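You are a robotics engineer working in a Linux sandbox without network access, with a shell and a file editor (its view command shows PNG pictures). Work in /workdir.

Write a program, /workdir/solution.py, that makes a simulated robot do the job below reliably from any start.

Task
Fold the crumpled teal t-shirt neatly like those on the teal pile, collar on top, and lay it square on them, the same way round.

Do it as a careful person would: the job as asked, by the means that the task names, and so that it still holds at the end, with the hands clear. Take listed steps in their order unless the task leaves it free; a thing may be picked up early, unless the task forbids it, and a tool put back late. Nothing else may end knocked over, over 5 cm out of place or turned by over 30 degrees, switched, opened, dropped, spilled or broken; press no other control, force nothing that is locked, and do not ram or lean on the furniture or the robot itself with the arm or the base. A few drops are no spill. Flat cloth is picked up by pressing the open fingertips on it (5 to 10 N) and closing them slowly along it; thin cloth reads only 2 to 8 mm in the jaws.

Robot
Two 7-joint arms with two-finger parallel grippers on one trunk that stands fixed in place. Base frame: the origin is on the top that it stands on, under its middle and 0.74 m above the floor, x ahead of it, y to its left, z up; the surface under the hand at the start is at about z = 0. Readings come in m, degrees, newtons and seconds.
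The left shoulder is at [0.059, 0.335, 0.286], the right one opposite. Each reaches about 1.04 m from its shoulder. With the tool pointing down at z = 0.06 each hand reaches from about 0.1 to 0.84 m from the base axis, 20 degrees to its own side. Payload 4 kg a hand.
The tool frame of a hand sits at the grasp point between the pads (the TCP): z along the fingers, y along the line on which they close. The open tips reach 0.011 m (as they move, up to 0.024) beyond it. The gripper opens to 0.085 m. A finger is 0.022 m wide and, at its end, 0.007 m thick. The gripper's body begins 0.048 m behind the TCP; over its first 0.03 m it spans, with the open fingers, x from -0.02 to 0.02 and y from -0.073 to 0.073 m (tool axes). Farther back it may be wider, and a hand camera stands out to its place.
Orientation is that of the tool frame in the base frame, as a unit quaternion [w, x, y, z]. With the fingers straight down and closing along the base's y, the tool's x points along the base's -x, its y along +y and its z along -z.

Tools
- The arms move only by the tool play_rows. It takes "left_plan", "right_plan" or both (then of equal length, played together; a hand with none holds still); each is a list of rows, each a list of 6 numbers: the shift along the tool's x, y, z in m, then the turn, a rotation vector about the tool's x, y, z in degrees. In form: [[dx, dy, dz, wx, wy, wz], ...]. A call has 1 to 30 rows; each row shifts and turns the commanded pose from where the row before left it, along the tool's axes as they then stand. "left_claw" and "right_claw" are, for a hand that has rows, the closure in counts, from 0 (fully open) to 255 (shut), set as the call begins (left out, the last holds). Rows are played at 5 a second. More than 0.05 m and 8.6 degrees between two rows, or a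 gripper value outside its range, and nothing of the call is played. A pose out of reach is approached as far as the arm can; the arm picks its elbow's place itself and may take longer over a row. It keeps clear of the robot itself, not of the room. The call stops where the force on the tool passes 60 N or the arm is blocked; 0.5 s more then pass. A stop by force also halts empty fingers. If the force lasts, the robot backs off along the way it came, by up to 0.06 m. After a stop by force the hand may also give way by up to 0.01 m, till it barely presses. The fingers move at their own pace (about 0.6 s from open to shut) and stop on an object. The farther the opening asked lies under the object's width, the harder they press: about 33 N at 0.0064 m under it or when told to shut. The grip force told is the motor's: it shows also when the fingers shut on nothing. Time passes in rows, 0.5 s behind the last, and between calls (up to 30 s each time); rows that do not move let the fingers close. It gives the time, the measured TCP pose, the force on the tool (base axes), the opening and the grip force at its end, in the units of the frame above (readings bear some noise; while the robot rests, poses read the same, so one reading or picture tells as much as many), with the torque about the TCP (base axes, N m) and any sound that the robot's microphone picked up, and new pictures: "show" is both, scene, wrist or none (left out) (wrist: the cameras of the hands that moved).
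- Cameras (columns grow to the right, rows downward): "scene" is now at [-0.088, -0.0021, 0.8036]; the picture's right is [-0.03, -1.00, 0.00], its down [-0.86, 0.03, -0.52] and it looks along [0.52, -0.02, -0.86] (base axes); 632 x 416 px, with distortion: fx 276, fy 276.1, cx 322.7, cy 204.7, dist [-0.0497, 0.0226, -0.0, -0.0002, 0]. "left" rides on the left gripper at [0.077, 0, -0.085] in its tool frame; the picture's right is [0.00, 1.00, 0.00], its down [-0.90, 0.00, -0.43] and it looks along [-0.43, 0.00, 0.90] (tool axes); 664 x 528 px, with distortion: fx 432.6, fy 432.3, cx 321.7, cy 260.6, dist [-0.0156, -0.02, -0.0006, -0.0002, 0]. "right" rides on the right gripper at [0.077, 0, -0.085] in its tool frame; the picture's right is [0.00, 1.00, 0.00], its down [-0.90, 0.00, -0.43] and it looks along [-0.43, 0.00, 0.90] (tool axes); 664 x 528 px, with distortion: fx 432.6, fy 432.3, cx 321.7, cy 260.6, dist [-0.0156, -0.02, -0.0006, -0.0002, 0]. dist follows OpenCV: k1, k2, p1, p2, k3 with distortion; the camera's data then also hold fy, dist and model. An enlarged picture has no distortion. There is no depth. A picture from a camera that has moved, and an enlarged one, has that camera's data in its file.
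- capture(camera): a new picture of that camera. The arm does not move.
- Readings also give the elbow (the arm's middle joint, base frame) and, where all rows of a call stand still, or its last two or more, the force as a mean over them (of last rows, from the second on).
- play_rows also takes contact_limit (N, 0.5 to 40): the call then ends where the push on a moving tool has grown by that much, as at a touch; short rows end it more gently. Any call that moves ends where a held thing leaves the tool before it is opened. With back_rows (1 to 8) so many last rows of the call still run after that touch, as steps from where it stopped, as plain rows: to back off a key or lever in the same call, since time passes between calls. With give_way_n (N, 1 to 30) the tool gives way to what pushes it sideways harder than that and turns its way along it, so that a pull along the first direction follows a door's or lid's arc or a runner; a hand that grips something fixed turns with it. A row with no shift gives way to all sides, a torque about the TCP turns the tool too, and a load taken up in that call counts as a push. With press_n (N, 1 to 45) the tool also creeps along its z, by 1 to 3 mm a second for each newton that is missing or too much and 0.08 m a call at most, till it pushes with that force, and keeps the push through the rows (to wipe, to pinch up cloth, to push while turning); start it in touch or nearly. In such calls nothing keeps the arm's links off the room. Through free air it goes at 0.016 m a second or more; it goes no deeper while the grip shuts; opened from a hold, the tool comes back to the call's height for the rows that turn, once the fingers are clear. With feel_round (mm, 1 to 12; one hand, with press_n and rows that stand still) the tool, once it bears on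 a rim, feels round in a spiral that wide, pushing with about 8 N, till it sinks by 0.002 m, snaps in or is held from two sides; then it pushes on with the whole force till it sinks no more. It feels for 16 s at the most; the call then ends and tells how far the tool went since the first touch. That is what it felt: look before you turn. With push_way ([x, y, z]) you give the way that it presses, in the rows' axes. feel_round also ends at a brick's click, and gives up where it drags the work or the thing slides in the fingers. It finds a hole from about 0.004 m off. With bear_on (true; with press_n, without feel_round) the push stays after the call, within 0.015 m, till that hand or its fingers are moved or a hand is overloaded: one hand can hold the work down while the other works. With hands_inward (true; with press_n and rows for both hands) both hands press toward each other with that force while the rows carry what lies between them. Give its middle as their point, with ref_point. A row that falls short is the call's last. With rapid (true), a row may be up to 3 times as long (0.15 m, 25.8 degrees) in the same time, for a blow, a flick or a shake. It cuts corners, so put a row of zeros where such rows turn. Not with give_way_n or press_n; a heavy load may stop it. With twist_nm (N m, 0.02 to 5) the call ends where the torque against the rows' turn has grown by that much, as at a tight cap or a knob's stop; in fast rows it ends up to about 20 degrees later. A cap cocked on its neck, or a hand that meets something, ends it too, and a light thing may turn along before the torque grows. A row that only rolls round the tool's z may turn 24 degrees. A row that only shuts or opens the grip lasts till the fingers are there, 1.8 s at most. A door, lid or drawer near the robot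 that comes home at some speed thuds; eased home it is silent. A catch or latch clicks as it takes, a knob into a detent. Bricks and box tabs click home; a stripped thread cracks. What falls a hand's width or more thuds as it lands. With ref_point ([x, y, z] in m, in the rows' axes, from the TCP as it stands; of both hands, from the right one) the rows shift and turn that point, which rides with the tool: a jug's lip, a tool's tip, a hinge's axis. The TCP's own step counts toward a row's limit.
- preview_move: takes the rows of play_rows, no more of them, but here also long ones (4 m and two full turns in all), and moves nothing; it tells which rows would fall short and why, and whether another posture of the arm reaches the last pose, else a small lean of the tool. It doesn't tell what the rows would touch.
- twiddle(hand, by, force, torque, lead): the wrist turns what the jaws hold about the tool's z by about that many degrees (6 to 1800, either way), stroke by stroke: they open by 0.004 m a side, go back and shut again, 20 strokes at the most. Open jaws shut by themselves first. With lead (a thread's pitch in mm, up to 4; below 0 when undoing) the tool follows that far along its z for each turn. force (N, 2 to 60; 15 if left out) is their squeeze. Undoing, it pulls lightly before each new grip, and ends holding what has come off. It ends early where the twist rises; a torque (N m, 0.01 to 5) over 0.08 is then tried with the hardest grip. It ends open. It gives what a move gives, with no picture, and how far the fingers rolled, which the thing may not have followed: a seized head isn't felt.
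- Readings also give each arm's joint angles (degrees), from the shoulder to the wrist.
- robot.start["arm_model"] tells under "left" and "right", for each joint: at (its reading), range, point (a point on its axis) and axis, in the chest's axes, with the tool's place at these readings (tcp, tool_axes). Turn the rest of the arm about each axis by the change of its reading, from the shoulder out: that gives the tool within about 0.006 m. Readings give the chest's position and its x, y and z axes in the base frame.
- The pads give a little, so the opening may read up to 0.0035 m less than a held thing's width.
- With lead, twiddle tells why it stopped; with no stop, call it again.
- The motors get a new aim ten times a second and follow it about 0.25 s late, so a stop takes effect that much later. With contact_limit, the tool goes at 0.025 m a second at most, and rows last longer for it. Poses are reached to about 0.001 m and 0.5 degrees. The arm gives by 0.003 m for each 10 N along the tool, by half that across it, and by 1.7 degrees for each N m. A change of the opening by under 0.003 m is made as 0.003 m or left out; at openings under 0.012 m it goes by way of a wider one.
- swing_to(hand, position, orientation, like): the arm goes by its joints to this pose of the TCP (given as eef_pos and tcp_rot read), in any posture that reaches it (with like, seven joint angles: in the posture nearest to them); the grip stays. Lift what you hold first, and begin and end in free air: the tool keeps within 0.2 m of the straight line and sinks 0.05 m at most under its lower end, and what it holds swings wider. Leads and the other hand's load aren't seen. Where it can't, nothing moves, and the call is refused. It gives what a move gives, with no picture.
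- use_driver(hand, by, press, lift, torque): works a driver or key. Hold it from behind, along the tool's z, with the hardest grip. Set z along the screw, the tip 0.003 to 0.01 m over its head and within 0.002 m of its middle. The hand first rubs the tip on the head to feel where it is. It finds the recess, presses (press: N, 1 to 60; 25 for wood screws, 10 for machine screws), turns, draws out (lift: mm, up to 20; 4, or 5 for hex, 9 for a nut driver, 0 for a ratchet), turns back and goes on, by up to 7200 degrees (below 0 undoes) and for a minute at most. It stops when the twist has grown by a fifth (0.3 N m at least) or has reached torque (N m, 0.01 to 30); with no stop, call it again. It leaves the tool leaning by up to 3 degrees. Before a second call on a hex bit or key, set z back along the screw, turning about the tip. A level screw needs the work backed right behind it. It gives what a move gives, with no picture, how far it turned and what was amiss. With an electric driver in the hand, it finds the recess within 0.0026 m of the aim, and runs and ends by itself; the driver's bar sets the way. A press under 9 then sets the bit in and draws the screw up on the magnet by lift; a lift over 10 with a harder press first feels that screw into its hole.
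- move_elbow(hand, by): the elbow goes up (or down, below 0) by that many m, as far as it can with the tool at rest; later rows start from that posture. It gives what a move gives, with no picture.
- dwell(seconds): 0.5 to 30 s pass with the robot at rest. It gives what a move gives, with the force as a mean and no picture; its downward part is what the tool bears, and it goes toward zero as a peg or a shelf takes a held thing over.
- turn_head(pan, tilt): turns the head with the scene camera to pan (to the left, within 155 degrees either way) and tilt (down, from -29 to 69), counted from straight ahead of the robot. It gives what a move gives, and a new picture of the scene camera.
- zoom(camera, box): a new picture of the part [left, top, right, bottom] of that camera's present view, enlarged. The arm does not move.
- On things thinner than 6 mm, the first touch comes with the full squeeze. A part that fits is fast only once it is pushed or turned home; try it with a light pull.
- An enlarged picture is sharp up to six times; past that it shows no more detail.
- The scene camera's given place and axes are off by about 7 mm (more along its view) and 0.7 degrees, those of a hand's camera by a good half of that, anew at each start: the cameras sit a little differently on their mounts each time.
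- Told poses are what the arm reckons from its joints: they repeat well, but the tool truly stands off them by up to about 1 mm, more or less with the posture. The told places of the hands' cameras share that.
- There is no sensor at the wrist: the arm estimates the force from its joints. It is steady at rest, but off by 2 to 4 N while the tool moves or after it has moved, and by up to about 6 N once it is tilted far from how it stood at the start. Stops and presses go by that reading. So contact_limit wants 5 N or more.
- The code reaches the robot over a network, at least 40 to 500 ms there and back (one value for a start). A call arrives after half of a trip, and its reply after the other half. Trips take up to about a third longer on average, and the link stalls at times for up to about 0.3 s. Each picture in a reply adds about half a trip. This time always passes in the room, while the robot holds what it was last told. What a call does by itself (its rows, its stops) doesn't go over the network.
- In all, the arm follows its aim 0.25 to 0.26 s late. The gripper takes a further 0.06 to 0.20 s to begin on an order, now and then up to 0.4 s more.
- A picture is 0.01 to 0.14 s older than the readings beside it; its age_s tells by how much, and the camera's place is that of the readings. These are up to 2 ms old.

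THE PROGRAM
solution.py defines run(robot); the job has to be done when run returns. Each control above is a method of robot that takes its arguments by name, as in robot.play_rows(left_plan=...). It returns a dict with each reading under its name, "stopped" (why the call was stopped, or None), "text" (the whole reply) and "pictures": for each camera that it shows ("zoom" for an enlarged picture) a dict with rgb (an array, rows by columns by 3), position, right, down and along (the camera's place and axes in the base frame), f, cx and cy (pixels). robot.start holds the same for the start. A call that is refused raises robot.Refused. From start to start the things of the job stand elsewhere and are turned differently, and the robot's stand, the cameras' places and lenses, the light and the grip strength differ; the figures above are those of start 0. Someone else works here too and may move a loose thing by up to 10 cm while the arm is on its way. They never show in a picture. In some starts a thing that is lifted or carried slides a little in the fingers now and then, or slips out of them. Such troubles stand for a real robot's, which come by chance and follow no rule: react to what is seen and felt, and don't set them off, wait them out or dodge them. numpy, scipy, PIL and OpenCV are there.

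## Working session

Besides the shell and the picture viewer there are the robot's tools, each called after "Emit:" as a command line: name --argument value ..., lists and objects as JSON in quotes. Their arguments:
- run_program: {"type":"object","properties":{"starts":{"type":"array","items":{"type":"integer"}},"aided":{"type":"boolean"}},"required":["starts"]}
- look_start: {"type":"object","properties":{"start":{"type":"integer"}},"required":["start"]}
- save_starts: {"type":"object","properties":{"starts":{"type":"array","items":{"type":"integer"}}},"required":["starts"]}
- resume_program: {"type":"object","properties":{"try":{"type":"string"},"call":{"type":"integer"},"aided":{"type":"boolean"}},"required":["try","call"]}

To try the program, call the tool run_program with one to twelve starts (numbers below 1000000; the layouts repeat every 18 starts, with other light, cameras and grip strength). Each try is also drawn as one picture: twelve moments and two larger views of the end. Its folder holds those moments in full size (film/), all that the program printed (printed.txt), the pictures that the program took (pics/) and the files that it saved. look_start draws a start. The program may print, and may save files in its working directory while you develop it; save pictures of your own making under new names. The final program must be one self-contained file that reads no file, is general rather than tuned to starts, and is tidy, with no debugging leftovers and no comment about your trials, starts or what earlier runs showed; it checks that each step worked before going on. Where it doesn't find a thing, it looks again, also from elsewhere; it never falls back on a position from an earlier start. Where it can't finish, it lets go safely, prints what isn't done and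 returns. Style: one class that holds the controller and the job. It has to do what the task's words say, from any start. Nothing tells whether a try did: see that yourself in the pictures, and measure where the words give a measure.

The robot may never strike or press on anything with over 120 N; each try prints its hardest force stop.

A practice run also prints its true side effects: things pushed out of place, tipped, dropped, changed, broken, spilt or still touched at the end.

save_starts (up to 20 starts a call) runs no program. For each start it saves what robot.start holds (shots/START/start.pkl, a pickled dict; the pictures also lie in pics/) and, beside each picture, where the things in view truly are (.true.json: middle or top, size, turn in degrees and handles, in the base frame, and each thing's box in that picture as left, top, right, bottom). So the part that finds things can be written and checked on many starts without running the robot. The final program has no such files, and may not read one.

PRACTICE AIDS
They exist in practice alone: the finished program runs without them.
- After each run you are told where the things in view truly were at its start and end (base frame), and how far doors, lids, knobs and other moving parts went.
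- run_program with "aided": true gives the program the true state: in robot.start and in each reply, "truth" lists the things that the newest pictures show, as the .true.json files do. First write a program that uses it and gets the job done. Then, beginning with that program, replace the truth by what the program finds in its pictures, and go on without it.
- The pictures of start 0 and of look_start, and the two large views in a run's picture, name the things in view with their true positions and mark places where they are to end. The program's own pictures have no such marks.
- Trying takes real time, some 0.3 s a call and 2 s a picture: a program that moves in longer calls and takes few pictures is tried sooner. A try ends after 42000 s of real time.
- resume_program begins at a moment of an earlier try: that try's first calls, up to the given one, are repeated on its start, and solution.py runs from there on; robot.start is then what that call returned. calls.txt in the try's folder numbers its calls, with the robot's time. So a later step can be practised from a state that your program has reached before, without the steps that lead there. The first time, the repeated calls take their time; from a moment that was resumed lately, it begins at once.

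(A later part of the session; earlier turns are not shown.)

```bash
cd /workdir/src; sed -n 1,400p p4_class.py
```

```text
class ShirtFolder:
    """The controller and the job. A step that goes wrong raises RuntimeError; the job then lets go and looks again."""

    V = dict(hem=(0.032, 0.014, 25), side=(0.034, 0.011, 30, 0.7), up=(0.04, 0.014, 20), carry=(0.045, 0.008, 20))

    def __init__(self, robot):
        self.robot = robot
        self.reply = robot.start
        self.mounts = {name: np.zeros(6) for name in ('scene', *HANDS)}
        self.pose = {}
        for hand in HANDS:
            forearm = bearing(np.subtract(self.reply[f'{hand}_eef_pos'], self.reply[f'{hand}_elbow']))
            self.pose[hand] = read_pose(self.reply, hand, forearm - SIDE[hand] * self.joints(hand)[6])
        self.holding = set()
        self.space = np.ones(SHAPE)     # how far it is from each place to where a wall may stand
        self.scene = self.seen = self.table = self.room = self.pile = self.hub = self.expected = self.places = None
        self.place = self.collar_angle = None       # known from the time that the shirt has been laid out flat
        self.on_pile = False
        self.draws = self.lays = self.tucks = self.setbacks = 0

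    # ------------------------------------------------------------ moving

    def joints(self, hand):
        return np.array(self.reply[f'{hand}_joint angles'])

    def move(self, ways, step=0.048, opening=None, **options):
        """Plays the rows that lead each hand through its poses; with a contact_limit a touch ends them."""
        if opening is not None:
            options.update({f'{hand}_claw': round(255 * (1 - opening / FULL_OPENING)) for hand in ways})
        ahead = in_rows(self.pose, ways, step)
        shortfalls = 0
        while shortfalls < 4 and (count := min(30, len(next(iter(ahead.values()))))):
            rows = {f'{hand}_plan': rows_between([self.pose[hand], *poses[:count]]) for hand, poses in ahead.items()}
            self.reply = self.robot.play_rows(**rows, **options)
            if not self.reply['stopped'] and 'out of reach' not in self.reply['text']:
                self.pose.update({hand: poses[count - 1] for hand, poses in ahead.items()})
                ahead = {hand: poses[count:] for hand, poses in ahead.items()}
                continue
            self.read_poses(ways)
            if self.reply['stopped']:
                if 'contact_limit' in options:
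                    return
                raise RuntimeError(self.reply['stopped'])
            shortfalls += 1
            scale = [1, 1, 1, 0.002, 0.002, 0.002]
            off = sum(distance(poses[:count] * scale, self.pose[hand] * scale) for hand, poses in ahead.items())
            rest = {hand: poses[off.argmin() + 1 + shortfalls:] for hand, poses in ahead.items()}
            ahead = in_rows(self.pose, rest, step)
        if max(distance(self.pose[hand][:3], way[-1][:3]) for hand, way in ways.items()) > 0.025:
            raise RuntimeError('a hand fell short of its pose')

    def read_poses(self, hands):
        self.pose.update({hand: read_pose(self.reply, hand, self.pose[hand][3]) for hand in hands})

    def set_jaws(self, hands, opening):
        self.move({hand: [self.pose[hand]] for hand in hands}, opening=opening)

    def is_clear(self, legs, least):
        """Whether the arms keep this margin, or the one that they have now, in going these ways one after the other."""
        poses = {hand: self.pose[hand][None] for hand in HANDS}
        for ways in legs:
            rows = in_rows({hand: poses[hand][-1] for hand in ways}, ways, 0.04)
            count = len(next(iter(rows.values())))
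            poses = {hand: np.vstack([poses[hand], rows.get(hand, poses[hand][[-1] * count])]) for hand in HANDS}
        models = self.robot.start['arm_model']
        balls, margins = zip(*(followed(hand, poses[hand], self.space, models[hand], self.joints(hand)) for hand in HANDS))
        margins = np.column_stack([*margins, gap(*balls) - 0.004])
        return (margins > np.minimum(least, margins[0] - 0.002)).all()

    def first_clear(self, found, trouble):
        """The first of these plans that the arms can follow from where they are."""
        for least, plan in itertools.product(LEAST_MARGINS, found[:8]):
            if self.is_clear([plan.tracks], least):
                return plan
        raise RuntimeError(trouble)

    def route(self, goals, least, then=()):
        """Legs that take empty hands to their goals, together or in turn; None if they, or the ways then, are not clear."""
        orders = [[list(goals)]]
        if len(goals) > 1:
            orders += [[[hand] for hand in order] for order in itertools.permutations(goals)]
        for order in orders:
            at, legs = dict(self.pose), []
            for hands in order:
                arches = {hand: orbit(hand, at[hand], goals[hand], 6) for hand in hands}
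                for arch in arches.values():
                    arch[:, 2] = np.maximum(arch[:, 2], 0.12)
                arches = plans([(arches, 0)], [CARRYING] * 6, at, self.space, least=-np.inf)[0].tracks
                legs.append({hand: [*arches[hand], goals[hand]] for hand in hands})
                at.update({hand: goals[hand] for hand in hands})
            if self.is_clear(legs, least):
                return legs if not then or self.is_clear([*legs, *then], least) else None
        return None

    def go(self, goals, opening=None):
        """Takes empty hands to their goals; False if there is no clear way."""
        legs = next(filter(None, (self.route(goals, least) for least in LEAST_MARGINS)), [])
        for leg in legs:
            self.move(leg, opening=opening)
        return bool(legs)

    def approach(self, choices, give, leasts=LEAST_MARGINS):
        """The easiest plan for these choices that has a clear way, with the legs that lead above its start; or None."""
        choices = [({hand: np.vstack([track[0] + [0, 0, 0.07, 0, 0, 0], track]) for hand, track in tracks.items()}, extra)
                   for tracks, extra in choices]
        found = plans(choices, [give[0], *give], self.pose, self.space, regrip=True)
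        for least, plan in itertools.product(leasts, found[:8]):
            legs = self.route({hand: track[0] for hand, track in plan.tracks.items()}, least, then=[plan.tracks])
            if legs:
                tracks = {hand: track[1:] for hand, track in plan.tracks.items()}
                return SimpleNamespace(legs=legs, tracks=tracks, choice=plan.choice, cost=plan.cost)
        return None

    def park(self):
        """Takes the empty hands out of the scene camera's view of the work, with their elbows up."""
        goals = {hand: PARK[hand] + [0, 0, 0, np.clip(self.pose[hand][3], -100, 100), 0, 0]
                 for hand in HANDS if hand not in self.holding}
        away = {hand: goal for hand, goal in goals.items() if distance(self.pose[hand][:3], goal[:3]) > 0.01}
        if away and self.go(away):
            self.read_poses(away)
        for hand, goal in goals.items():
            if distance(self.pose[hand][:3], goal[:3]) > 0.01 or abs(self.joints(hand)[2]) > 15:
                axes = tool_axes(goal)
                self.reply = self.robot.swing_to(hand=hand, position=(goal[:3] - TIP * axes[:, 2]).tolist(),
                                                 orientation=np.roll(Rotation.from_matrix(axes).as_quat(), 1).tolist(),
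                                                 like=[-4, 0, 0, 98, 0, 82, float(-SIDE[hand] * goal[3])])
                self.pose[hand] = read_pose(self.reply, hand, goal[3])

    def let_go(self):
        """Lowers what the hands hold onto the table, opens them and parks them."""
        hands = list(self.holding)
        if hands:
            if max(self.pose[hand][2] for hand in hands) > 0.09:
                with contextlib.suppress(RuntimeError):
                    self.lower(hands)
            self.set_jaws(hands, 0.05)
            self.holding.clear()
        low = {hand: [pose + [0, 0, 0.12 - pose[2], 0, 0, 0]] for hand, pose in self.pose.items() if pose[2] < 0.1}
        if low:
            self.move(low)
        self.park()

    def lower(self, hands):
        """Brings these hands down over the middle of the free table, or as near to it as they get."""
        over = self.hub - np.mean([self.pose[hand][:2] for hand in hands], 0)
        choices = [({hand: np.array([[*(self.pose[hand][:2] + share * over), z, self.pose[hand][3], 0, 0]
                                     for z in (max(self.pose[hand][2], 0.2), 0.07)]) for hand in hands}, 30 * (1 - share))
                   for share in (1, 0.6, 0.3, 0)]
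        found = plans(choices, [DANGLING] * 2, self.pose, self.space, least=-0.02)
        self.move(self.first_clear(found, 'the hands cannot come down').tracks)

    # ------------------------------------------------------------ holding cloth

    def pinch(self, choices, give, opening, shape, layers=2, base=0.0):
        """Pinches the cloth at the start of the easiest of these choices of tracks, and returns the plan."""
        plan = self.approach(choices, give)
        if not plan:
            raise RuntimeError('the hands cannot reach the cloth there')
        for leg in plan.legs:
            self.move(leg, opening=opening)
        if shape and self.has_moved(shape):
            raise RuntimeError('the shirt has been moved')
        ways = {}
        for hand, track in plan.tracks.items():
            low = base - 0.0043 + 0.7 * LAYER * layers + 0.011 * np.sin(np.radians(np.linalg.norm(track[0, 4:])))
            ways[hand] = [np.r_[track[0, :2], low + above, track[0, 3:]] for above in (0.025, 0.006, 0)]
        self.move(ways)
        self.holding |= set(ways)
        self.set_jaws(ways, 0)
        self.check_hold()
        return plan

    def check_hold(self):
        if any(self.reply[f'{hand}_opening'] < 0.0009 for hand in self.holding):
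            raise RuntimeError('a hand has no cloth')

    def carry(self, tracks, step=0.045):
        self.move(tracks, step)
        self.check_hold()

    def set_down(self, tracks, opening, step=0.045):
        """Carries the cloth along withdrawn tracks, lets go of it and parks."""
        self.carry({hand: track[:-2] for hand, track in tracks.items()}, step)
        self.set_jaws(tracks, opening)
        self.holding.clear()
        self.move({hand: track[-2:] for hand, track in tracks.items()})
        self.park()

    # ------------------------------------------------------------ looking

    def capture(self, camera):
        return remounted(self.robot.capture(camera=camera)['pictures'][camera], self.mounts[camera])

    def aim_head(self, pan):
        self.reply = self.robot.turn_head(pan=pan, tilt=62)
        self.scene = self.reply['pictures']['scene']

    def zoom(self, points):
        """An enlarged scene picture that shows these points."""
        pixels = project(self.scene, points)
        size = np.array(self.scene['rgb'].shape[1::-1]) - 1
        box = np.r_[np.clip(pixels.min(0), 0, size - 40), np.clip(pixels.max(0), 40, size)]
        picture = self.robot.zoom(camera='scene', box=[int(value) for value in box])['pictures']['zoom']
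        return remounted(picture, self.mounts['scene'])

    def zoom_round(self, centre, radius):
        return self.zoom(at_height(ring(centre, radius), 0.0))

    def look_down(self, point):
        """A picture from a hand's camera straight above this point."""
        choices = []
        for hand, turn in itertools.product(HANDS, range(-135, 180, 45)):
            azimuth = bearing(point - SHOULDER[hand][:2]) + turn
            pose = np.r_[point, 0.47, azimuth, 17 * heading(azimuth)]
            pose[:3] -= tool_axes(pose) @ [0.077, 0, -0.085 - TIP]
            choices.append(({hand: pose[None]}, 0))
        for plan in plans(choices, [(RIGID, 4, 4)], self.pose, self.space):
            (hand, track), = plan.tracks.items()
            if self.go({hand: track[0]}, FULL_OPENING):
                return self.capture(hand)
        raise RuntimeError('no camera gets above that place')

    def other_views(self):
        """Pictures of the table from further places, for a thing that has not been found."""
        for pan in (45, -45):
            self.aim_head(pan)
            picture = self.capture('scene')
            self.aim_head(0)
            yield picture
        for point in ([0.3, 0.55], [0.3, -0.55], [0.3, 0.15], [0.3, -0.15]):
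            if sample(self.table, point):
                picture = self.look_down(np.array(point))
                self.park()
                yield picture

    def shapes_in(self, picture, z, least=0.008, beside_pile=False):
        """The teal things that a picture shows on the table, taken to lie at height z; the largest first."""
        image = top_view(picture, z)
        unseen = morph(image.max(-1) == 0, cv2.MORPH_DILATE, 0.005)
        if beside_pile:
            rays = np.vstack([at_height(self.pile.corners, top) for top in (0, self.pile.top)]) - picture['position']
            hidden = picture['position'] + rays * (z - picture['position'][2]) / rays[:, 2:]
            image[morph(filled(hidden[:, :2]), cv2.MORPH_DILATE, 0.012)] = 0
        masks = [mask for mask in cloth_patches(image, least) if (mask & self.table).sum() > 0.5 * mask.sum()]
        shapes = [shape_of(mask, image) for mask in masks]
        for shape in shapes:
            shape.z, shape.whole = z, not (shape.mask & unseen).any()
        return shapes

    def find_shirt(self):
        """The shirt's shape on the table; the smaller it is, the higher its edges are taken to lie."""
        def pictures():
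            yield self.zoom_round(self.expected, 0.33)
            yield self.zoom_round(self.hub, 0.7)
            yield from self.other_views()

        for picture in pictures():
            for shirt in self.shapes_in(picture, 0.004, beside_pile=True)[:1]:
                if not shirt.whole or picture['f'] < 450:
                    picture = self.zoom_round(shirt.centre, 0.38)
                height = np.clip(0.0005 / shirt.area, 0.004, 0.012)
                shirt = (self.shapes_in(picture, height, beside_pile=True) or [shirt])[0]
                self.expected = shirt.centre
                return shirt
        raise RuntimeError('the shirt is nowhere in sight')

    def has_moved(self, shape):
        """Whether cloth now shows where this shape had none."""
        now = self.shapes_in(self.zoom_round(shape.centre, 0.33), shape.z, 0.002, beside_pile=True)
        before = morph(shape.mask, cv2.MORPH_DILATE, 0.006)
        return sum((other.mask & ~before).sum() for other in now) * CELL ** 2 > 0.0007

    def pile_has_moved(self):
        """Whether bare table shows where the pile stood."""
        wood = wood_mask(top_view(self.zoom_round(self.pile.centre, 0.3), self.pile.top / 2))
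        return wood[filled(self.pile.corners)].mean() > 0.1

    # ------------------------------------------------------------ getting to know the table

    def calibrate(self):
        """Finds how the cameras sit on their mounts, from views of the table's grain; returns those views."""
        views = []
        first = {hand: np.sign(self.pose[hand][3]) for hand in HANDS}
        for x, y, turn, lean in ((0.41, 0.24, 65, 0), (0.42, 0.22, 0, 15), (0.38, 0.25, -65, 0)):
            goals = {hand: np.array([x, y * SIDE[hand], 0.33, turn * first[hand], lean, 0]) for hand in HANDS}
            if not self.go(goals, FULL_OPENING):
                self.park()
                self.go(goals, FULL_OPENING)
            views += [(hand, self.capture(hand)) for hand in HANDS]
        self.park()
        views += [('scene', self.zoom_round([0.3, y], 0.3)) for y in (0.18, -0.18)]
        errors, agreeing = mount_errors(views[::-1])
        if agreeing < 20:
            print('The cameras could hardly be checked against each other.')
        self.mounts = errors
        return [remounted(picture, errors[name]) for name, picture in views]

    def survey(self):
        """Checks the cameras and finds the table, the free space round it and the pile."""
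        self.mounts = {name: np.zeros(6) for name in self.mounts}
        self.aim_head(0)
        views = self.calibrate()
        overview = self.capture('scene')
        image = top_view(overview)
        cloth = morph(np.any([np.zeros(SHAPE, bool), *cloth_patches(image, 0.002)], 0), cv2.MORPH_DILATE, 0.012)
        self.seen = largest_part(wood_mask(image) | cloth)
        self.table = filled(cell_points(np.argwhere(self.seen)[::20]))
        unwalled = cell_points(np.argwhere(largest_part(self.seen | floor_mask(image, self.seen)))[::20])
        own = [ring(place[hand][:2], 0.17) for place in (SHOULDER, PARK) for hand in HANDS]
        self.space = depth_in(filled(np.vstack([unwalled, *own])))
        self.find_pile([overview, *views])

    def find_pile(self, pictures):
        """Looks for the pile in these and further pictures, and plans the work beside it."""
        tried = []
        for picture in itertools.chain(pictures, self.other_views()):
            for shape in sorted(self.shapes_in(picture, 0.03, 0.002), key=lambda shape: -shape.printed):
                if shape.printed > 0.0002 and all(distance(shape.centre, point) > 0.15 for point in tried):
                    tried.append(shape.centre)
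                    if self.measure_pile(shape.centre):
                        self.park()
                        self.plan_places()
                        return
        raise RuntimeError('the pile is nowhere in sight')

    def measure_pile(self, guess):
        """Measures the pile near this point from above; False if what lies there is none."""
        top, rays = self.pile.top if self.pile else 0.04, []
        aside = 0.0 if self.pile else 0.07 * unit(self.pose['left'][:2] + self.pose['right'][:2] - 2 * guess)
        for _ in range(4):
            point = guess if rays else guess + aside
            picture = self.look_down(point)
            shapes = [shape for shape in self.shapes_in(picture, top - 0.008) if distance(shape.centre, guess) < 0.17]
            shape = max(shapes, key=lambda shape: shape.printed, default=None)
            if shape is None or shape.printed < 0.0003:
                return False
            rays.append((picture['position'], at_height(shape.marks.mean(0), shape.z)))
            guess = box_round(shape.edge)[0]
            if distance(point, guess) < 0.03 and shape.whole:
                break
        if not self.pile and distance(rays[0][0], rays[-1][0]) > 0.04:
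            top = np.clip(crossing([rays[0], rays[-1]])[2], 0.015, 0.12)
            shape = min(self.shapes_in(picture, top - 0.008), key=lambda shape: distance(shape.centre, guess))
        centre, length, width, angle = box_round(shape.edge)
        if shape.area < 0.86 * length * width or not 0.15 < length < 0.3:
            return False
        mark = shape.marks.mean(0)
        angle += 180 * ((mark - centre) @ heading(angle) > 0)
        corners = spot(np.array([[1, 1], [1, -1], [-1, -1], [-1, 1]]) * [length / 2, width / 2], centre, angle)
        self.pile = SimpleNamespace(centre=centre, length=length, width=width, angle=angle, top=top, mark=mark,
                                    origin=centre - length / 2 * heading(angle), corners=corners)
        return True

    def plan_places(self):
        """Works out where on the free table each way of laying the shirt leaves the next steps within reach."""
        free = self.seen & ~morph(filled(self.pile.corners), cv2.MORPH_DILATE, 0.01)
        for x, y, radius in ((0.06, 0.33, 0.06), (0.06, -0.33, 0.06), (0.0, 0.0, 0.05), (0.04, 0.0, 0.04)):
            free &= ~filled(ring([x, y], radius))
        self.room = depth_in(free)

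        def pair(*points):
            return np.array([[[*point, 0, 0, 0, 0]] for point in points], float)

        def mirrored(*points):
            return np.vstack([points, np.multiply(points, [1, -1])])

        def laying(depth, *offsets):
            return np.array([lay_track(depth, offset, 0)[:-2] for offset in offsets])

        hanging = np.array([[[0, y, z, 0, 0, 0] for z in (0.1, 0.4)] for y in (0.2, -0.2)])
        self.hub = self.ranked_places(mirrored([-0.13, 0.1], [0.13, 0.1], [0, 0.22]), [hanging], [0])[0].origin
        self.expected = self.hub
        line = self.ranked_places(mirrored([0, 0.03], [0.25, 0.1], [0.44, 0.13], [0.48, 0.04]),
                                  [laying(LINE_DEPTH, 0), pair((0, 0), (0.43, 0.08)), pair((0, 0), (0.43, -0.08))])
        spread = self.ranked_places(mirrored([-0.06, 0], [-0.02, 0.24], [0.14, 0.18], [0.3, 0.16], [0.3, 0]),
                                    [laying(SPREAD_DEPTH, 0.21, -0.21), pair((0.28, 0.15), (0.28, -0.15)),
                                     pair((-0.03, 0.23), (-0.03, -0.23))])
        sides = {side: [(0, HEM_WIDTH / 2), (0.3, 0.225)] for side in (1, -1)}
        moves = [laying(HEM_DEPTH, 0.145, -0.145), self.hem_tracks([-0.014, -0.014], 0.2)]
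        moves += [self.side_tracks(points, side, self.pile.width / 2) for side, points in sides.items()]
        moves += [tracks[:, :1] for tracks in moves[1:]]
        footprint = mirrored([-0.015, 0.16], [-0.015, 0.05], [0.12, 0.16], [0.23, 0.2], [0.3, 0.24], [0.38, 0.14],
                             [0.41, 0.05])
        flat = self.ranked_places(footprint, moves)[:16]
        for place in flat:
            place.cost += self.folding_cost(place.origin, place.angle, SHIRT_LENGTH - 0.014, sides, LEAST_MARGINS[:1])
        self.places = {'line': line, 'spread': spread, 'flat': flat}

    def folding_cost(self, origin, angle, length, sides, leasts=LEAST_MARGINS):
        """How hard it is to fold and pile a flat shirt that lies here, with these grips on its sides."""
        line = length - self.pile.length
        folds = [self.side_tracks(points, side, self.pile.width / 2) for side, points in sides.items()]
        tasks = [(fold_choices(tracks, origin, angle), FOLDING) for tracks in [*folds, self.hem_tracks([0, 0], line)]]
        tasks.append((self.pile_tracks(spot([line, 0], origin, angle), angle, self.pile.length), PILING))
        cost = 0.0
        for choices, give in tasks:
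            plan = self.approach(choices, give, leasts)
            if not plan:
                return UNREACHABLE
```

```bash
cd /workdir/src; sed -n 401,761p p4_class.py
```

```text
            cost += plan.cost
        return min(cost, UNREACHABLE - 1)

    def ranked_places(self, footprint, moves, angles=range(-180, 180, 15)):
        """The best origin at each angle for a footprint that must lie free and moves that must be easy, best first."""
        grid = np.stack(np.meshgrid(np.arange(0, 0.66, 0.0125), np.arange(-0.66, 0.66, 0.0125)), -1).reshape(-1, 2)
        places, footprint = [], np.vstack([footprint, (footprint + footprint.mean(0)) / 2, footprint.mean(0)])
        for angle in angles:
            crowding = (np.maximum(1 - sample(self.room, spot(footprint, grid[:, None], angle)) / 0.03, 0) ** 2).sum(1)
            keep = np.argsort(crowding)[:800]
            cost = crowding[keep] + (distance(spot(footprint.mean(0), grid[keep], angle), [0.33, 0]) / 0.3) ** 2
            for tracks in moves:
                poses = placed(tracks, 0, angle)[:, None] + np.c_[grid[keep], np.zeros((len(keep), 4))][:, None]
                cost = cost + np.min([sum(awkwardness(hand, track, self.space).mean(-1) for hand, track in way.items())
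                                      for way in either_way(poses)], 0)
            places.append(SimpleNamespace(origin=grid[keep[cost.argmin()]], angle=angle, cost=cost.min()))
        return sorted(places, key=lambda place: place.cost)

    # ------------------------------------------------------------ spreading the shirt

    def spread(self, shirt):
        """Takes the shirt by the best hold that it offers: its hem, a cuff, or else any tip."""
        hems = [end for end in square_ends(shirt.edge, (0.27, 0.35), 0.09, 0.025) if end.flaw < 1.7]
        cuffs = [end for end in square_ends(shirt.edge, (0.08, 0.12), 0.035, 0.01) if end.flaw < 1.6]
        promising = self.lays < 6 and self.setbacks < 2
        self.lays += 1
        if promising and hems and shirt.area > 0.08:
            self.spread_by_hem(shirt, hems[0])
        elif promising and cuffs and shirt.area > 0.06:
            self.spread_by_cuff(shirt, cuffs[0])
        else:
            self.lays = 0
            self.draw_out(shirt)

    def draw_out(self, shirt):
        """Takes the cloth by a tip, draws it out in a line and spreads it between that tip and the far one."""
        tips = sorted(corners(shirt.edge, least=25), key=lambda tip: -distance(tip.point, shirt.centre))[:3]
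        choices, places = [], []
        for (rank, tip), (hand, other) in itertools.product(enumerate(tips), (HANDS, HANDS[::-1])):
            start = np.r_[tip.point + 0.018 * tip.inward, 0, bearing(tip.inward), 0, 0]
            lays = [placed(lay_track(LINE_DEPTH, 0, 0)[:-2], place.origin, place.angle) for place in self.places['line']]
            costs = [place.cost + awkwardness(hand, lay, self.space).mean()
                     + awkwardness(other, lay[1] * [1, 1, 0, 1, 1, 1], self.space)
                     + 8 * max(0, SIDE[hand] * heading(place.angle)[1] + 0.5)
                     for place, lay in zip(self.places['line'], lays)]
            for k in np.argsort(costs)[:2]:
                lays[k][:, 3], lays[k][-1, 2] = start[3], 0.025
                rise = [start + share * (lays[k][0] - start) + [0, 0, 0.06, 0, 0, 0] for share in (0.2, 0.6)]
                choices.append(({hand: np.vstack([start, rise, lays[k]])}, costs[k] + 5 * ((rank - self.draws) % len(tips))))
                places.append(self.places['line'][k])
        self.draws += 1
        plan = self.pinch(choices, [GRABBING] + [DANGLING] * 8, 0.045, shirt)
        (hand, track), = plan.tracks.items()
        self.carry({hand: track[1:]})
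        self.expected = spot([0.22, 0], places[plan.choice].origin, places[plan.choice].angle)
        self.take_far_tip(hand, HANDS[hand == 'left'])
        self.hang(SPREAD_DEPTH, stretch=True)
        self.lay('spread', SPREAD_DEPTH)

    def take_far_tip(self, hand, other):
        """Gives the other hand a thin tip at the far end of the cloth that trails from the one."""
        refused = []
        for last in (False, False, True):
            line = self.find_shirt()
            farthest = distance(line.edge, self.pose[hand][:2]).max()
            tips, choices = [], []
            for tip in corners(line.edge, 0.02, 35):
                short = farthest - distance(tip.point, self.pose[hand][:2])
                if short < 0.08:
                    tried = sum(distance(tip.point, point) < 0.04 for point in refused)
                    grip = np.r_[tip.point + 0.013 * tip.inward, 0, bearing(tip.inward) + 90, 0, 0]
                    choices.append(({other: grip[None]}, short / 0.02 - tip.turn / 8 + 20 * tried))
                    tips.append(tip.point)
            if not tips:
                raise RuntimeError('the cloth shows no far tip')
            plan = self.pinch(choices, [GRABBING], 0.034, line)
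            if last or self.reply[f'{other}_opening'] < 0.0055:
                return
            refused.append(tips[plan.choice])
            self.set_jaws([other], 0.034)
            self.holding.discard(other)
            self.move({other: [self.pose[other] + [0, 0, 0.1, 0, 0, 0]]})
            self.park()

    def spread_by_cuff(self, shirt, cuff):
        """Spreads the shirt between an open cuff and the end that lies farthest from it, which lays the hem bare."""
        far = shirt.edge[distance(shirt.edge, cuff.middle).argmax()]
        near = shirt.edge[distance(shirt.edge, far) < 0.035]
        inward = unit(near.mean(0) - far + 0.01 * unit(shirt.centre - far))
        grips = [(cuff.middle + 0.014 * cuff.inward, bearing(cuff.inward)), (far + 0.018 * inward, bearing(inward))]
        self.pinch(self.lift_choices(grips), [GRABBING] + [CARRYING] * 3, 0.038, shirt)
        self.hang(SPREAD_DEPTH, stretch=True)
        self.lay('spread', SPREAD_DEPTH)

    def spread_by_shoulders(self, frame):
        """Holds a flat shirt up by its shoulders, so that a pleat falls out of its hem, and lays it down again."""
        self.lays += 1
        grips = []
        for side in (1, -1):
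            tip = frame.edge[(frame.edge @ [0.85, side]).argmax()]
            inward = unit([-0.85, -side])
            grips.append((spot(tip + 0.013 * inward, frame.origin, frame.angle), frame.angle + bearing(inward)))
        self.pinch(self.lift_choices(grips), [GRABBING] + [CARRYING] * 3, 0.034, frame.shape)
        self.hang(SHOULDER_DEPTH, stretch=False)
        self.lay('spread', SHOULDER_DEPTH, slack=0.0)

    def spread_by_hem(self, shirt, hem):
        """Holds the shirt up by the corners of its hem and lays it out flat on its front."""
        opening, inset, lean = self.V['hem']
        grips = [(point + inset * hem.inward + 0.014 * sign * hem.across, bearing(hem.inward))
                 for point, sign in zip(hem.points, (1, -1))]
        choices = []
        for lift, cost in self.lift_choices(grips):
            side = np.sign((lift['left'][0, :2] - lift['right'][0, :2]) @ left_of(hem.inward))
            hanging = {hand: track[-1] * [1, 1, 0, 1, 1, 1] + [0, 0, HEM_DEPTH + 0.05, 0, 0, 0] for hand, track in lift.items()}
            for way in self.lay_ways(hanging, 'flat', HEM_DEPTH, lean, 0, -side if shirt.printed > 0.0002 else side)[:5]:
                choices.append(({hand: np.vstack([lift[hand], way.tracks[hand]]) for hand in HANDS}, cost + way.cost))
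        self.pinch(choices, [PINCHING] + [CARRYING] * 3 + LAYING, opening, shirt)
        self.hang(HEM_DEPTH, stretch=False)
        self.place = self.lay('flat', HEM_DEPTH, lean, slack=-0.005)
        self.collar_angle, self.tucks = self.place.angle, 0

    def lift_choices(self, grips):
        """Choices of tracks from two (point, closing angle) grips to where the hands hold the cloth side by side."""
        choices = []
        for way in either_way([np.r_[point, 0, closing + 90, 0, 0] for point, closing in grips]):
            line = way['left'][:2] - way['right'][:2]
            tracks = swing_tracks(way, side_by_side(self.hub, np.linalg.norm(line)), [0, 0.18, 0.3, 0.35])
            choices.append((tracks, (wrapped(bearing(line) - 90) / 90) ** 2))
        return choices

    def span(self):
        return distance(self.pose['left'][:2], self.pose['right'][:2])

    def hang(self, depth, stretch):
        """Holds the cloth up between the hands, over the middle of the free table."""
        high = depth + 0.05
        heights = [0.1, 0.2, (0.2 + high) / 2 + 0.03, high, high]
        choices = [(swing_tracks(self.pose, side_by_side(self.hub + [ahead, 0], min(self.span(), 0.4)), heights), 40 * ahead)
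                   for ahead in (0, 0.04, 0.08)]
        found = plans(choices, [CARRYING] * 5, self.pose, self.space, least=-0.012)
        self.carry(self.first_clear(found, 'the hands cannot lift the cloth from there').tracks)
        if stretch:
            apart = {hand: [self.pose[hand] + [0, SIDE[hand] * (0.5 - self.span()) / 2, 0, 0, 0, 0]] for hand in HANDS}
            self.move(apart, 0.01, contact_limit=5)
            self.check_hold()

    def front_faces_robot(self):
        """Whether the scene camera sees the print on the cloth that hangs between the hands."""
        middle = (self.pose['left'][:3] + self.pose['right'][:3]) / 2
        chest = [middle + [0, y, z] for y, z in itertools.product((-0.14, 0.14), (0.04 - middle[2], -0.03))]
        return shows_print(self.zoom(chest)['rgb'])

    def lay_ways(self, hanging, kind, depth, lean, slack, front_down):
        """Ways to lay cloth from these poses at a place of this kind, the likeliest first.

        front_down is the side of a place (1 left, -1 right) that the left hand is on when the front comes to lie below.
        """
        span, ways = distance(hanging['left'][:2], hanging['right'][:2]) - slack, []
        for place, side in itertools.product(self.places[kind], (1, -1)):
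            lays = {hand: placed(lay_track(depth, side * SIDE[hand] * span / 2, lean), place.origin, place.angle)
                    for hand in HANDS}
            heights = np.linspace(hanging['left'][2], depth + 0.04, 4)
            swing = swing_tracks(hanging, {hand: lays[hand][0] for hand in HANDS}, heights)
            for hand in HANDS:
                lays[hand][:, 3] = swing[hand][-1, 3]
            ways.append(SimpleNamespace(tracks={hand: np.vstack([swing[hand][1:-1], lays[hand]]) for hand in HANDS},
                                        cost=place.cost + (60 if kind == 'flat' else 12) * (side != front_down),
                                        place=place, turn=wrapped(place.angle - 90 + 90 * side)))
        return sorted(ways, key=lambda way: way.cost + (way.turn / 65) ** 4)

    def lay(self, kind, depth, lean=0, slack=0.012):
        """Lays the hanging cloth, front down if it can be done, at a place of this kind, and returns the place."""
        ways = self.lay_ways(self.pose, kind, depth, lean, slack, 1 if self.front_faces_robot() else -1)[:16]
        found = plans([(way.tracks, way.cost) for way in ways], LAYING, self.pose, self.space)
        plan = self.first_clear(found, 'there is no place to lay the cloth')
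        place = ways[plan.choice].place
        self.expected = spot([depth / 2, 0], place.origin, place.angle)
        self.set_down(plan.tracks, 0.035)
        return place

    # ------------------------------------------------------------ folding

    def is_smooth(self, frame):
        """Whether a spread shirt shows its full length and width, its collar and both its shoulders."""
        neck, misfit = neck_in(frame)
        drop = frame.length - profile(frame, (1, 0), neck + np.array([-1, 1]) * self.pile.width / 2).min()
        if self.lays > 3:
            return frame.length > 0.39 and frame.width > 0.285 and misfit < 0.007 and drop < 0.05 and abs(neck) < 0.035
        return frame.length > 0.41 and frame.width > 0.295 and misfit < 0.0055 and drop < 0.04 and abs(neck) < 0.025

    def fold_on(self, frame):
        """Takes the next step in folding the shirt; False if it lies as no step of the folding should leave it."""
        pile, long = self.pile, frame.length > 0.375
        reach = {side: np.median(flank(frame, side)[1]) for side in (1, -1)}
        if frame.shape.printed > 0.0002:
            return False
        if long and frame.width > 0.28:
            if not self.is_smooth(frame):
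                return False
            sides = {side: side_grips(frame, side) for side in (1, -1)}
            if self.folding_cost(frame.origin, frame.angle, frame.length, sides) == UNREACHABLE:
                self.place.cost += 20
                self.collar_angle = None
                return False
            self.fold_side(frame, 1, neck_in(frame)[0] + pile.width / 2)
            return True
        if long and frame.width > pile.width + 0.035:
            self.fold_side(frame, -1, pile.width - reach[1])
            return True
        if not abs(reach[1] + reach[-1] - pile.width) < SIZE_TOLERANCE:
            return False
        side = max((1, -1), key=lambda side: flank(frame, side)[1].max() - reach[side])
        if flank(frame, side)[1].max() - reach[side] > STICKING_OUT and self.tucks < 3:
            self.tuck_in(frame, side, reach[side])
        elif long:
            self.fold_hem(frame)
        elif abs(frame.length - pile.length) < SIZE_TOLERANCE:
            self.put_on_pile(frame)
        else:
            return False
        return True

    def fold(self, frame, tracks, opening, layers):
        plan = self.pinch(fold_choices(tracks, frame.origin, frame.angle), FOLDING, opening, frame.shape, layers)
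        self.set_down({hand: track[1:] for hand, track in plan.tracks.items()}, 0.03, 0.03)

    def side_tracks(self, points, side, line):
        """Tracks, in the shirt's frame, that fold these (along, out) points of a side in over the line that far out."""
        opening, inset, lean, rise = self.V['side']
        return np.array([fold_track((along, side * (out - inset)), (along, side * (2 * line - out + inset + opening / 2 + 0.01)),
                                    90, lean, rise, 0.012) for along, out in points])

    def fold_side(self, frame, side, line):
        """Folds a side in by its hem and its sleeve."""
        self.fold(frame, self.side_tracks(side_grips(frame, side), side, line), self.V['side'][0], 2)

    def tuck_in(self, frame, side, line):
        """Turns in the tip that sticks out farthest beyond a folded side."""
        self.tucks += 1
        along, out = flank(frame, side)
        at, tip = along[out > out.max() - 0.003].mean(), out.max()
        start, end = max(tip - 0.008, line + 0.012), 2 * line - tip - 0.025
        self.fold(frame, [fold_track((at, side * start), (at, side * end), 0, 20, 1.0, 0.02)], 0.04, 2)

    def hem_tracks(self, ends, line):
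        """Tracks, in the shirt's frame, that fold the hem, which ends here on the left and right, up over a line."""
        opening, inset, lean = self.V['up']
        return np.array([fold_track((end + inset, across), (2 * line - end - inset - opening / 2 - 0.008, across), 0, lean, 0.75, 0.016)
                         for end, across in zip(ends, np.array([1, -1]) * (self.pile.width / 2 - 0.027))])

    def fold_hem(self, frame):
        """Folds the hem up to the shoulders."""
        offsets = np.array([[1], [-1]]) * (self.pile.width / 2 - 0.027) + [-0.006, 0, 0.006]
        ends = -np.median(profile(frame, (-1, 0), offsets), 1)
        self.fold(frame, self.hem_tracks(ends, frame.length - self.pile.length - 0.003), self.V['up'][0], 4)

    # ------------------------------------------------------------ piling

    def pile_tracks(self, origin, angle, length):
        """Choices of tracks that hang the folded shirt from its fold and draw it over the pile, collar up."""
        _, inset, lean = self.V['carry']
        pile, depth = self.pile, length - inset
        high, end = depth + pile.top + 0.05, (pile.length - length) / 2 + inset
        lift = [[along, 0, z, 90, 0, 0] for along, z in ((inset, 0), (0.04, 0.06), (0.12, 0.17), (0.16, high))]
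        way = [(pile.length + 0.045, high, 0), (pile.length + 0.045, depth + 0.025, 0.2),
               (pile.length - 0.02, depth + 0.02, 0.3), (pile.length / 2 - 0.025, depth / 2 + pile.top + 0.02, 0.7),
               (end + 0.02, pile.top + 0.043, 1), (end, pile.top + 0.016, 1)]
        lift = placed(lift, origin, angle)
        put = placed(withdrawn([[along, 0, z, 0, share * lean, 0] for along, z, share in way]), pile.origin, pile.angle)
        choices = []
        for hand, turns in itertools.product(HANDS, (-360, 0)):
            put[:, 3] = lift[0, 3] + (pile.angle + 180 - angle) % 360 + turns
            choices.append(({hand: np.vstack([lift, orbit(hand, lift[-1], put[0], 3), put])}, 0))
        return choices

    def put_on_pile(self, packet):
        if not self.measure_pile(self.pile.centre):
            self.park()
            self.find_pile([self.capture('scene')])
        self.park()
        choices = self.pile_tracks(packet.origin, packet.angle, packet.length)
        (hand, track), = self.pinch(choices, PILING, self.V['carry'][0], packet.shape, 8).tracks.items()
        self.collar_angle = None
        self.carry({hand: track[1:4]}, 0.035)
        self.carry({hand: track[4:8]})
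        self.on_pile = True
        self.set_down({hand: track[8:]}, 0.05, 0.025)

    def check_pile(self):
        """Whether the shirt lies square on the pile, print up; one that lies there askew is taken off again."""
        pile = self.pile
        picture = self.look_down(pile.centre)
        self.park()
        shapes = [shape for shape in self.shapes_in(picture, pile.top + 0.012) if distance(shape.centre, pile.centre) < 0.2]
        beside = self.shapes_in(self.zoom_round(self.hub, 0.7), 0.004, 0.015, beside_pile=True)
        if beside or not shapes:
            self.on_pile = False
            return False
        top = min(shapes, key=lambda shape: distance(shape.centre, pile.centre))
        beyond = (abs(spot(top.edge - pile.centre, 0, -pile.angle)) - [pile.length / 2, pile.width / 2]).max()
        if beyond < 0.023 and top.printed > 0.0003 and distance(top.marks.mean(0), pile.mark) < 0.028:
            return True
        self.take_off_pile(top)
        return False

    def take_off_pile(self, top):
        choices = [({hand: np.array([[*top.centre, z, self.pile.angle + turn, 0, 0] for z in (self.pile.top, 0.2, 0.4)])}, 0)
                   for hand, turn in itertools.product(HANDS, (0, 90))]
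        plan = self.pinch(choices, [GRABBING] + [DANGLING] * 2, 0.05, None, 8, self.pile.top + 0.004)
        self.carry({hand: track[1:] for hand, track in plan.tracks.items()})
        self.on_pile = False
        self.let_go()

    # ------------------------------------------------------------ the job

    def advance(self):
        """Looks how things lie and takes the step that is due; True once the job is done."""
        if self.places is None:
            self.survey()
        if self.on_pile:
            return self.check_pile()
        if self.pile_has_moved():
            self.find_pile([self.capture('scene')])
        shirt = self.find_shirt()
        if self.collar_angle is not None and self.setbacks < 3:
            frame = squared_up(shirt, self.collar_angle)
            self.collar_angle = frame.angle
            if self.fold_on(frame):
                return False
            if frame.length > 0.36 and frame.width > 0.27 and self.lays < 6 and self.collar_angle is not None:
                self.collar_angle = None
                self.spread_by_shoulders(frame)
                return False
        self.collar_angle = None
        self.spread(shirt)
        return False

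    def work(self):
        troubles = (RuntimeError, ValueError, IndexError, self.robot.Refused)
        for _ in range(STEP_LIMIT):
            try:
                if self.advance():
                    print('The shirt lies folded on the pile.')
                    return
                self.setbacks = 0
            except troubles as trouble:
                print(f'Starting this step again: {trouble}')
                self.setbacks += 1
                with contextlib.suppress(*troubles):
                    self.let_go()
            if self.reply['t'] > TIME_LIMIT and not self.on_pile:
                break
        if self.on_pile:
            print('Not done: the shirt is on the pile, but was not seen to lie square on it.')
        else:
            print('Not done: the shirt is not folded and not on the pile.')


def run(robot):
    ShirtFolder(robot).work()
```

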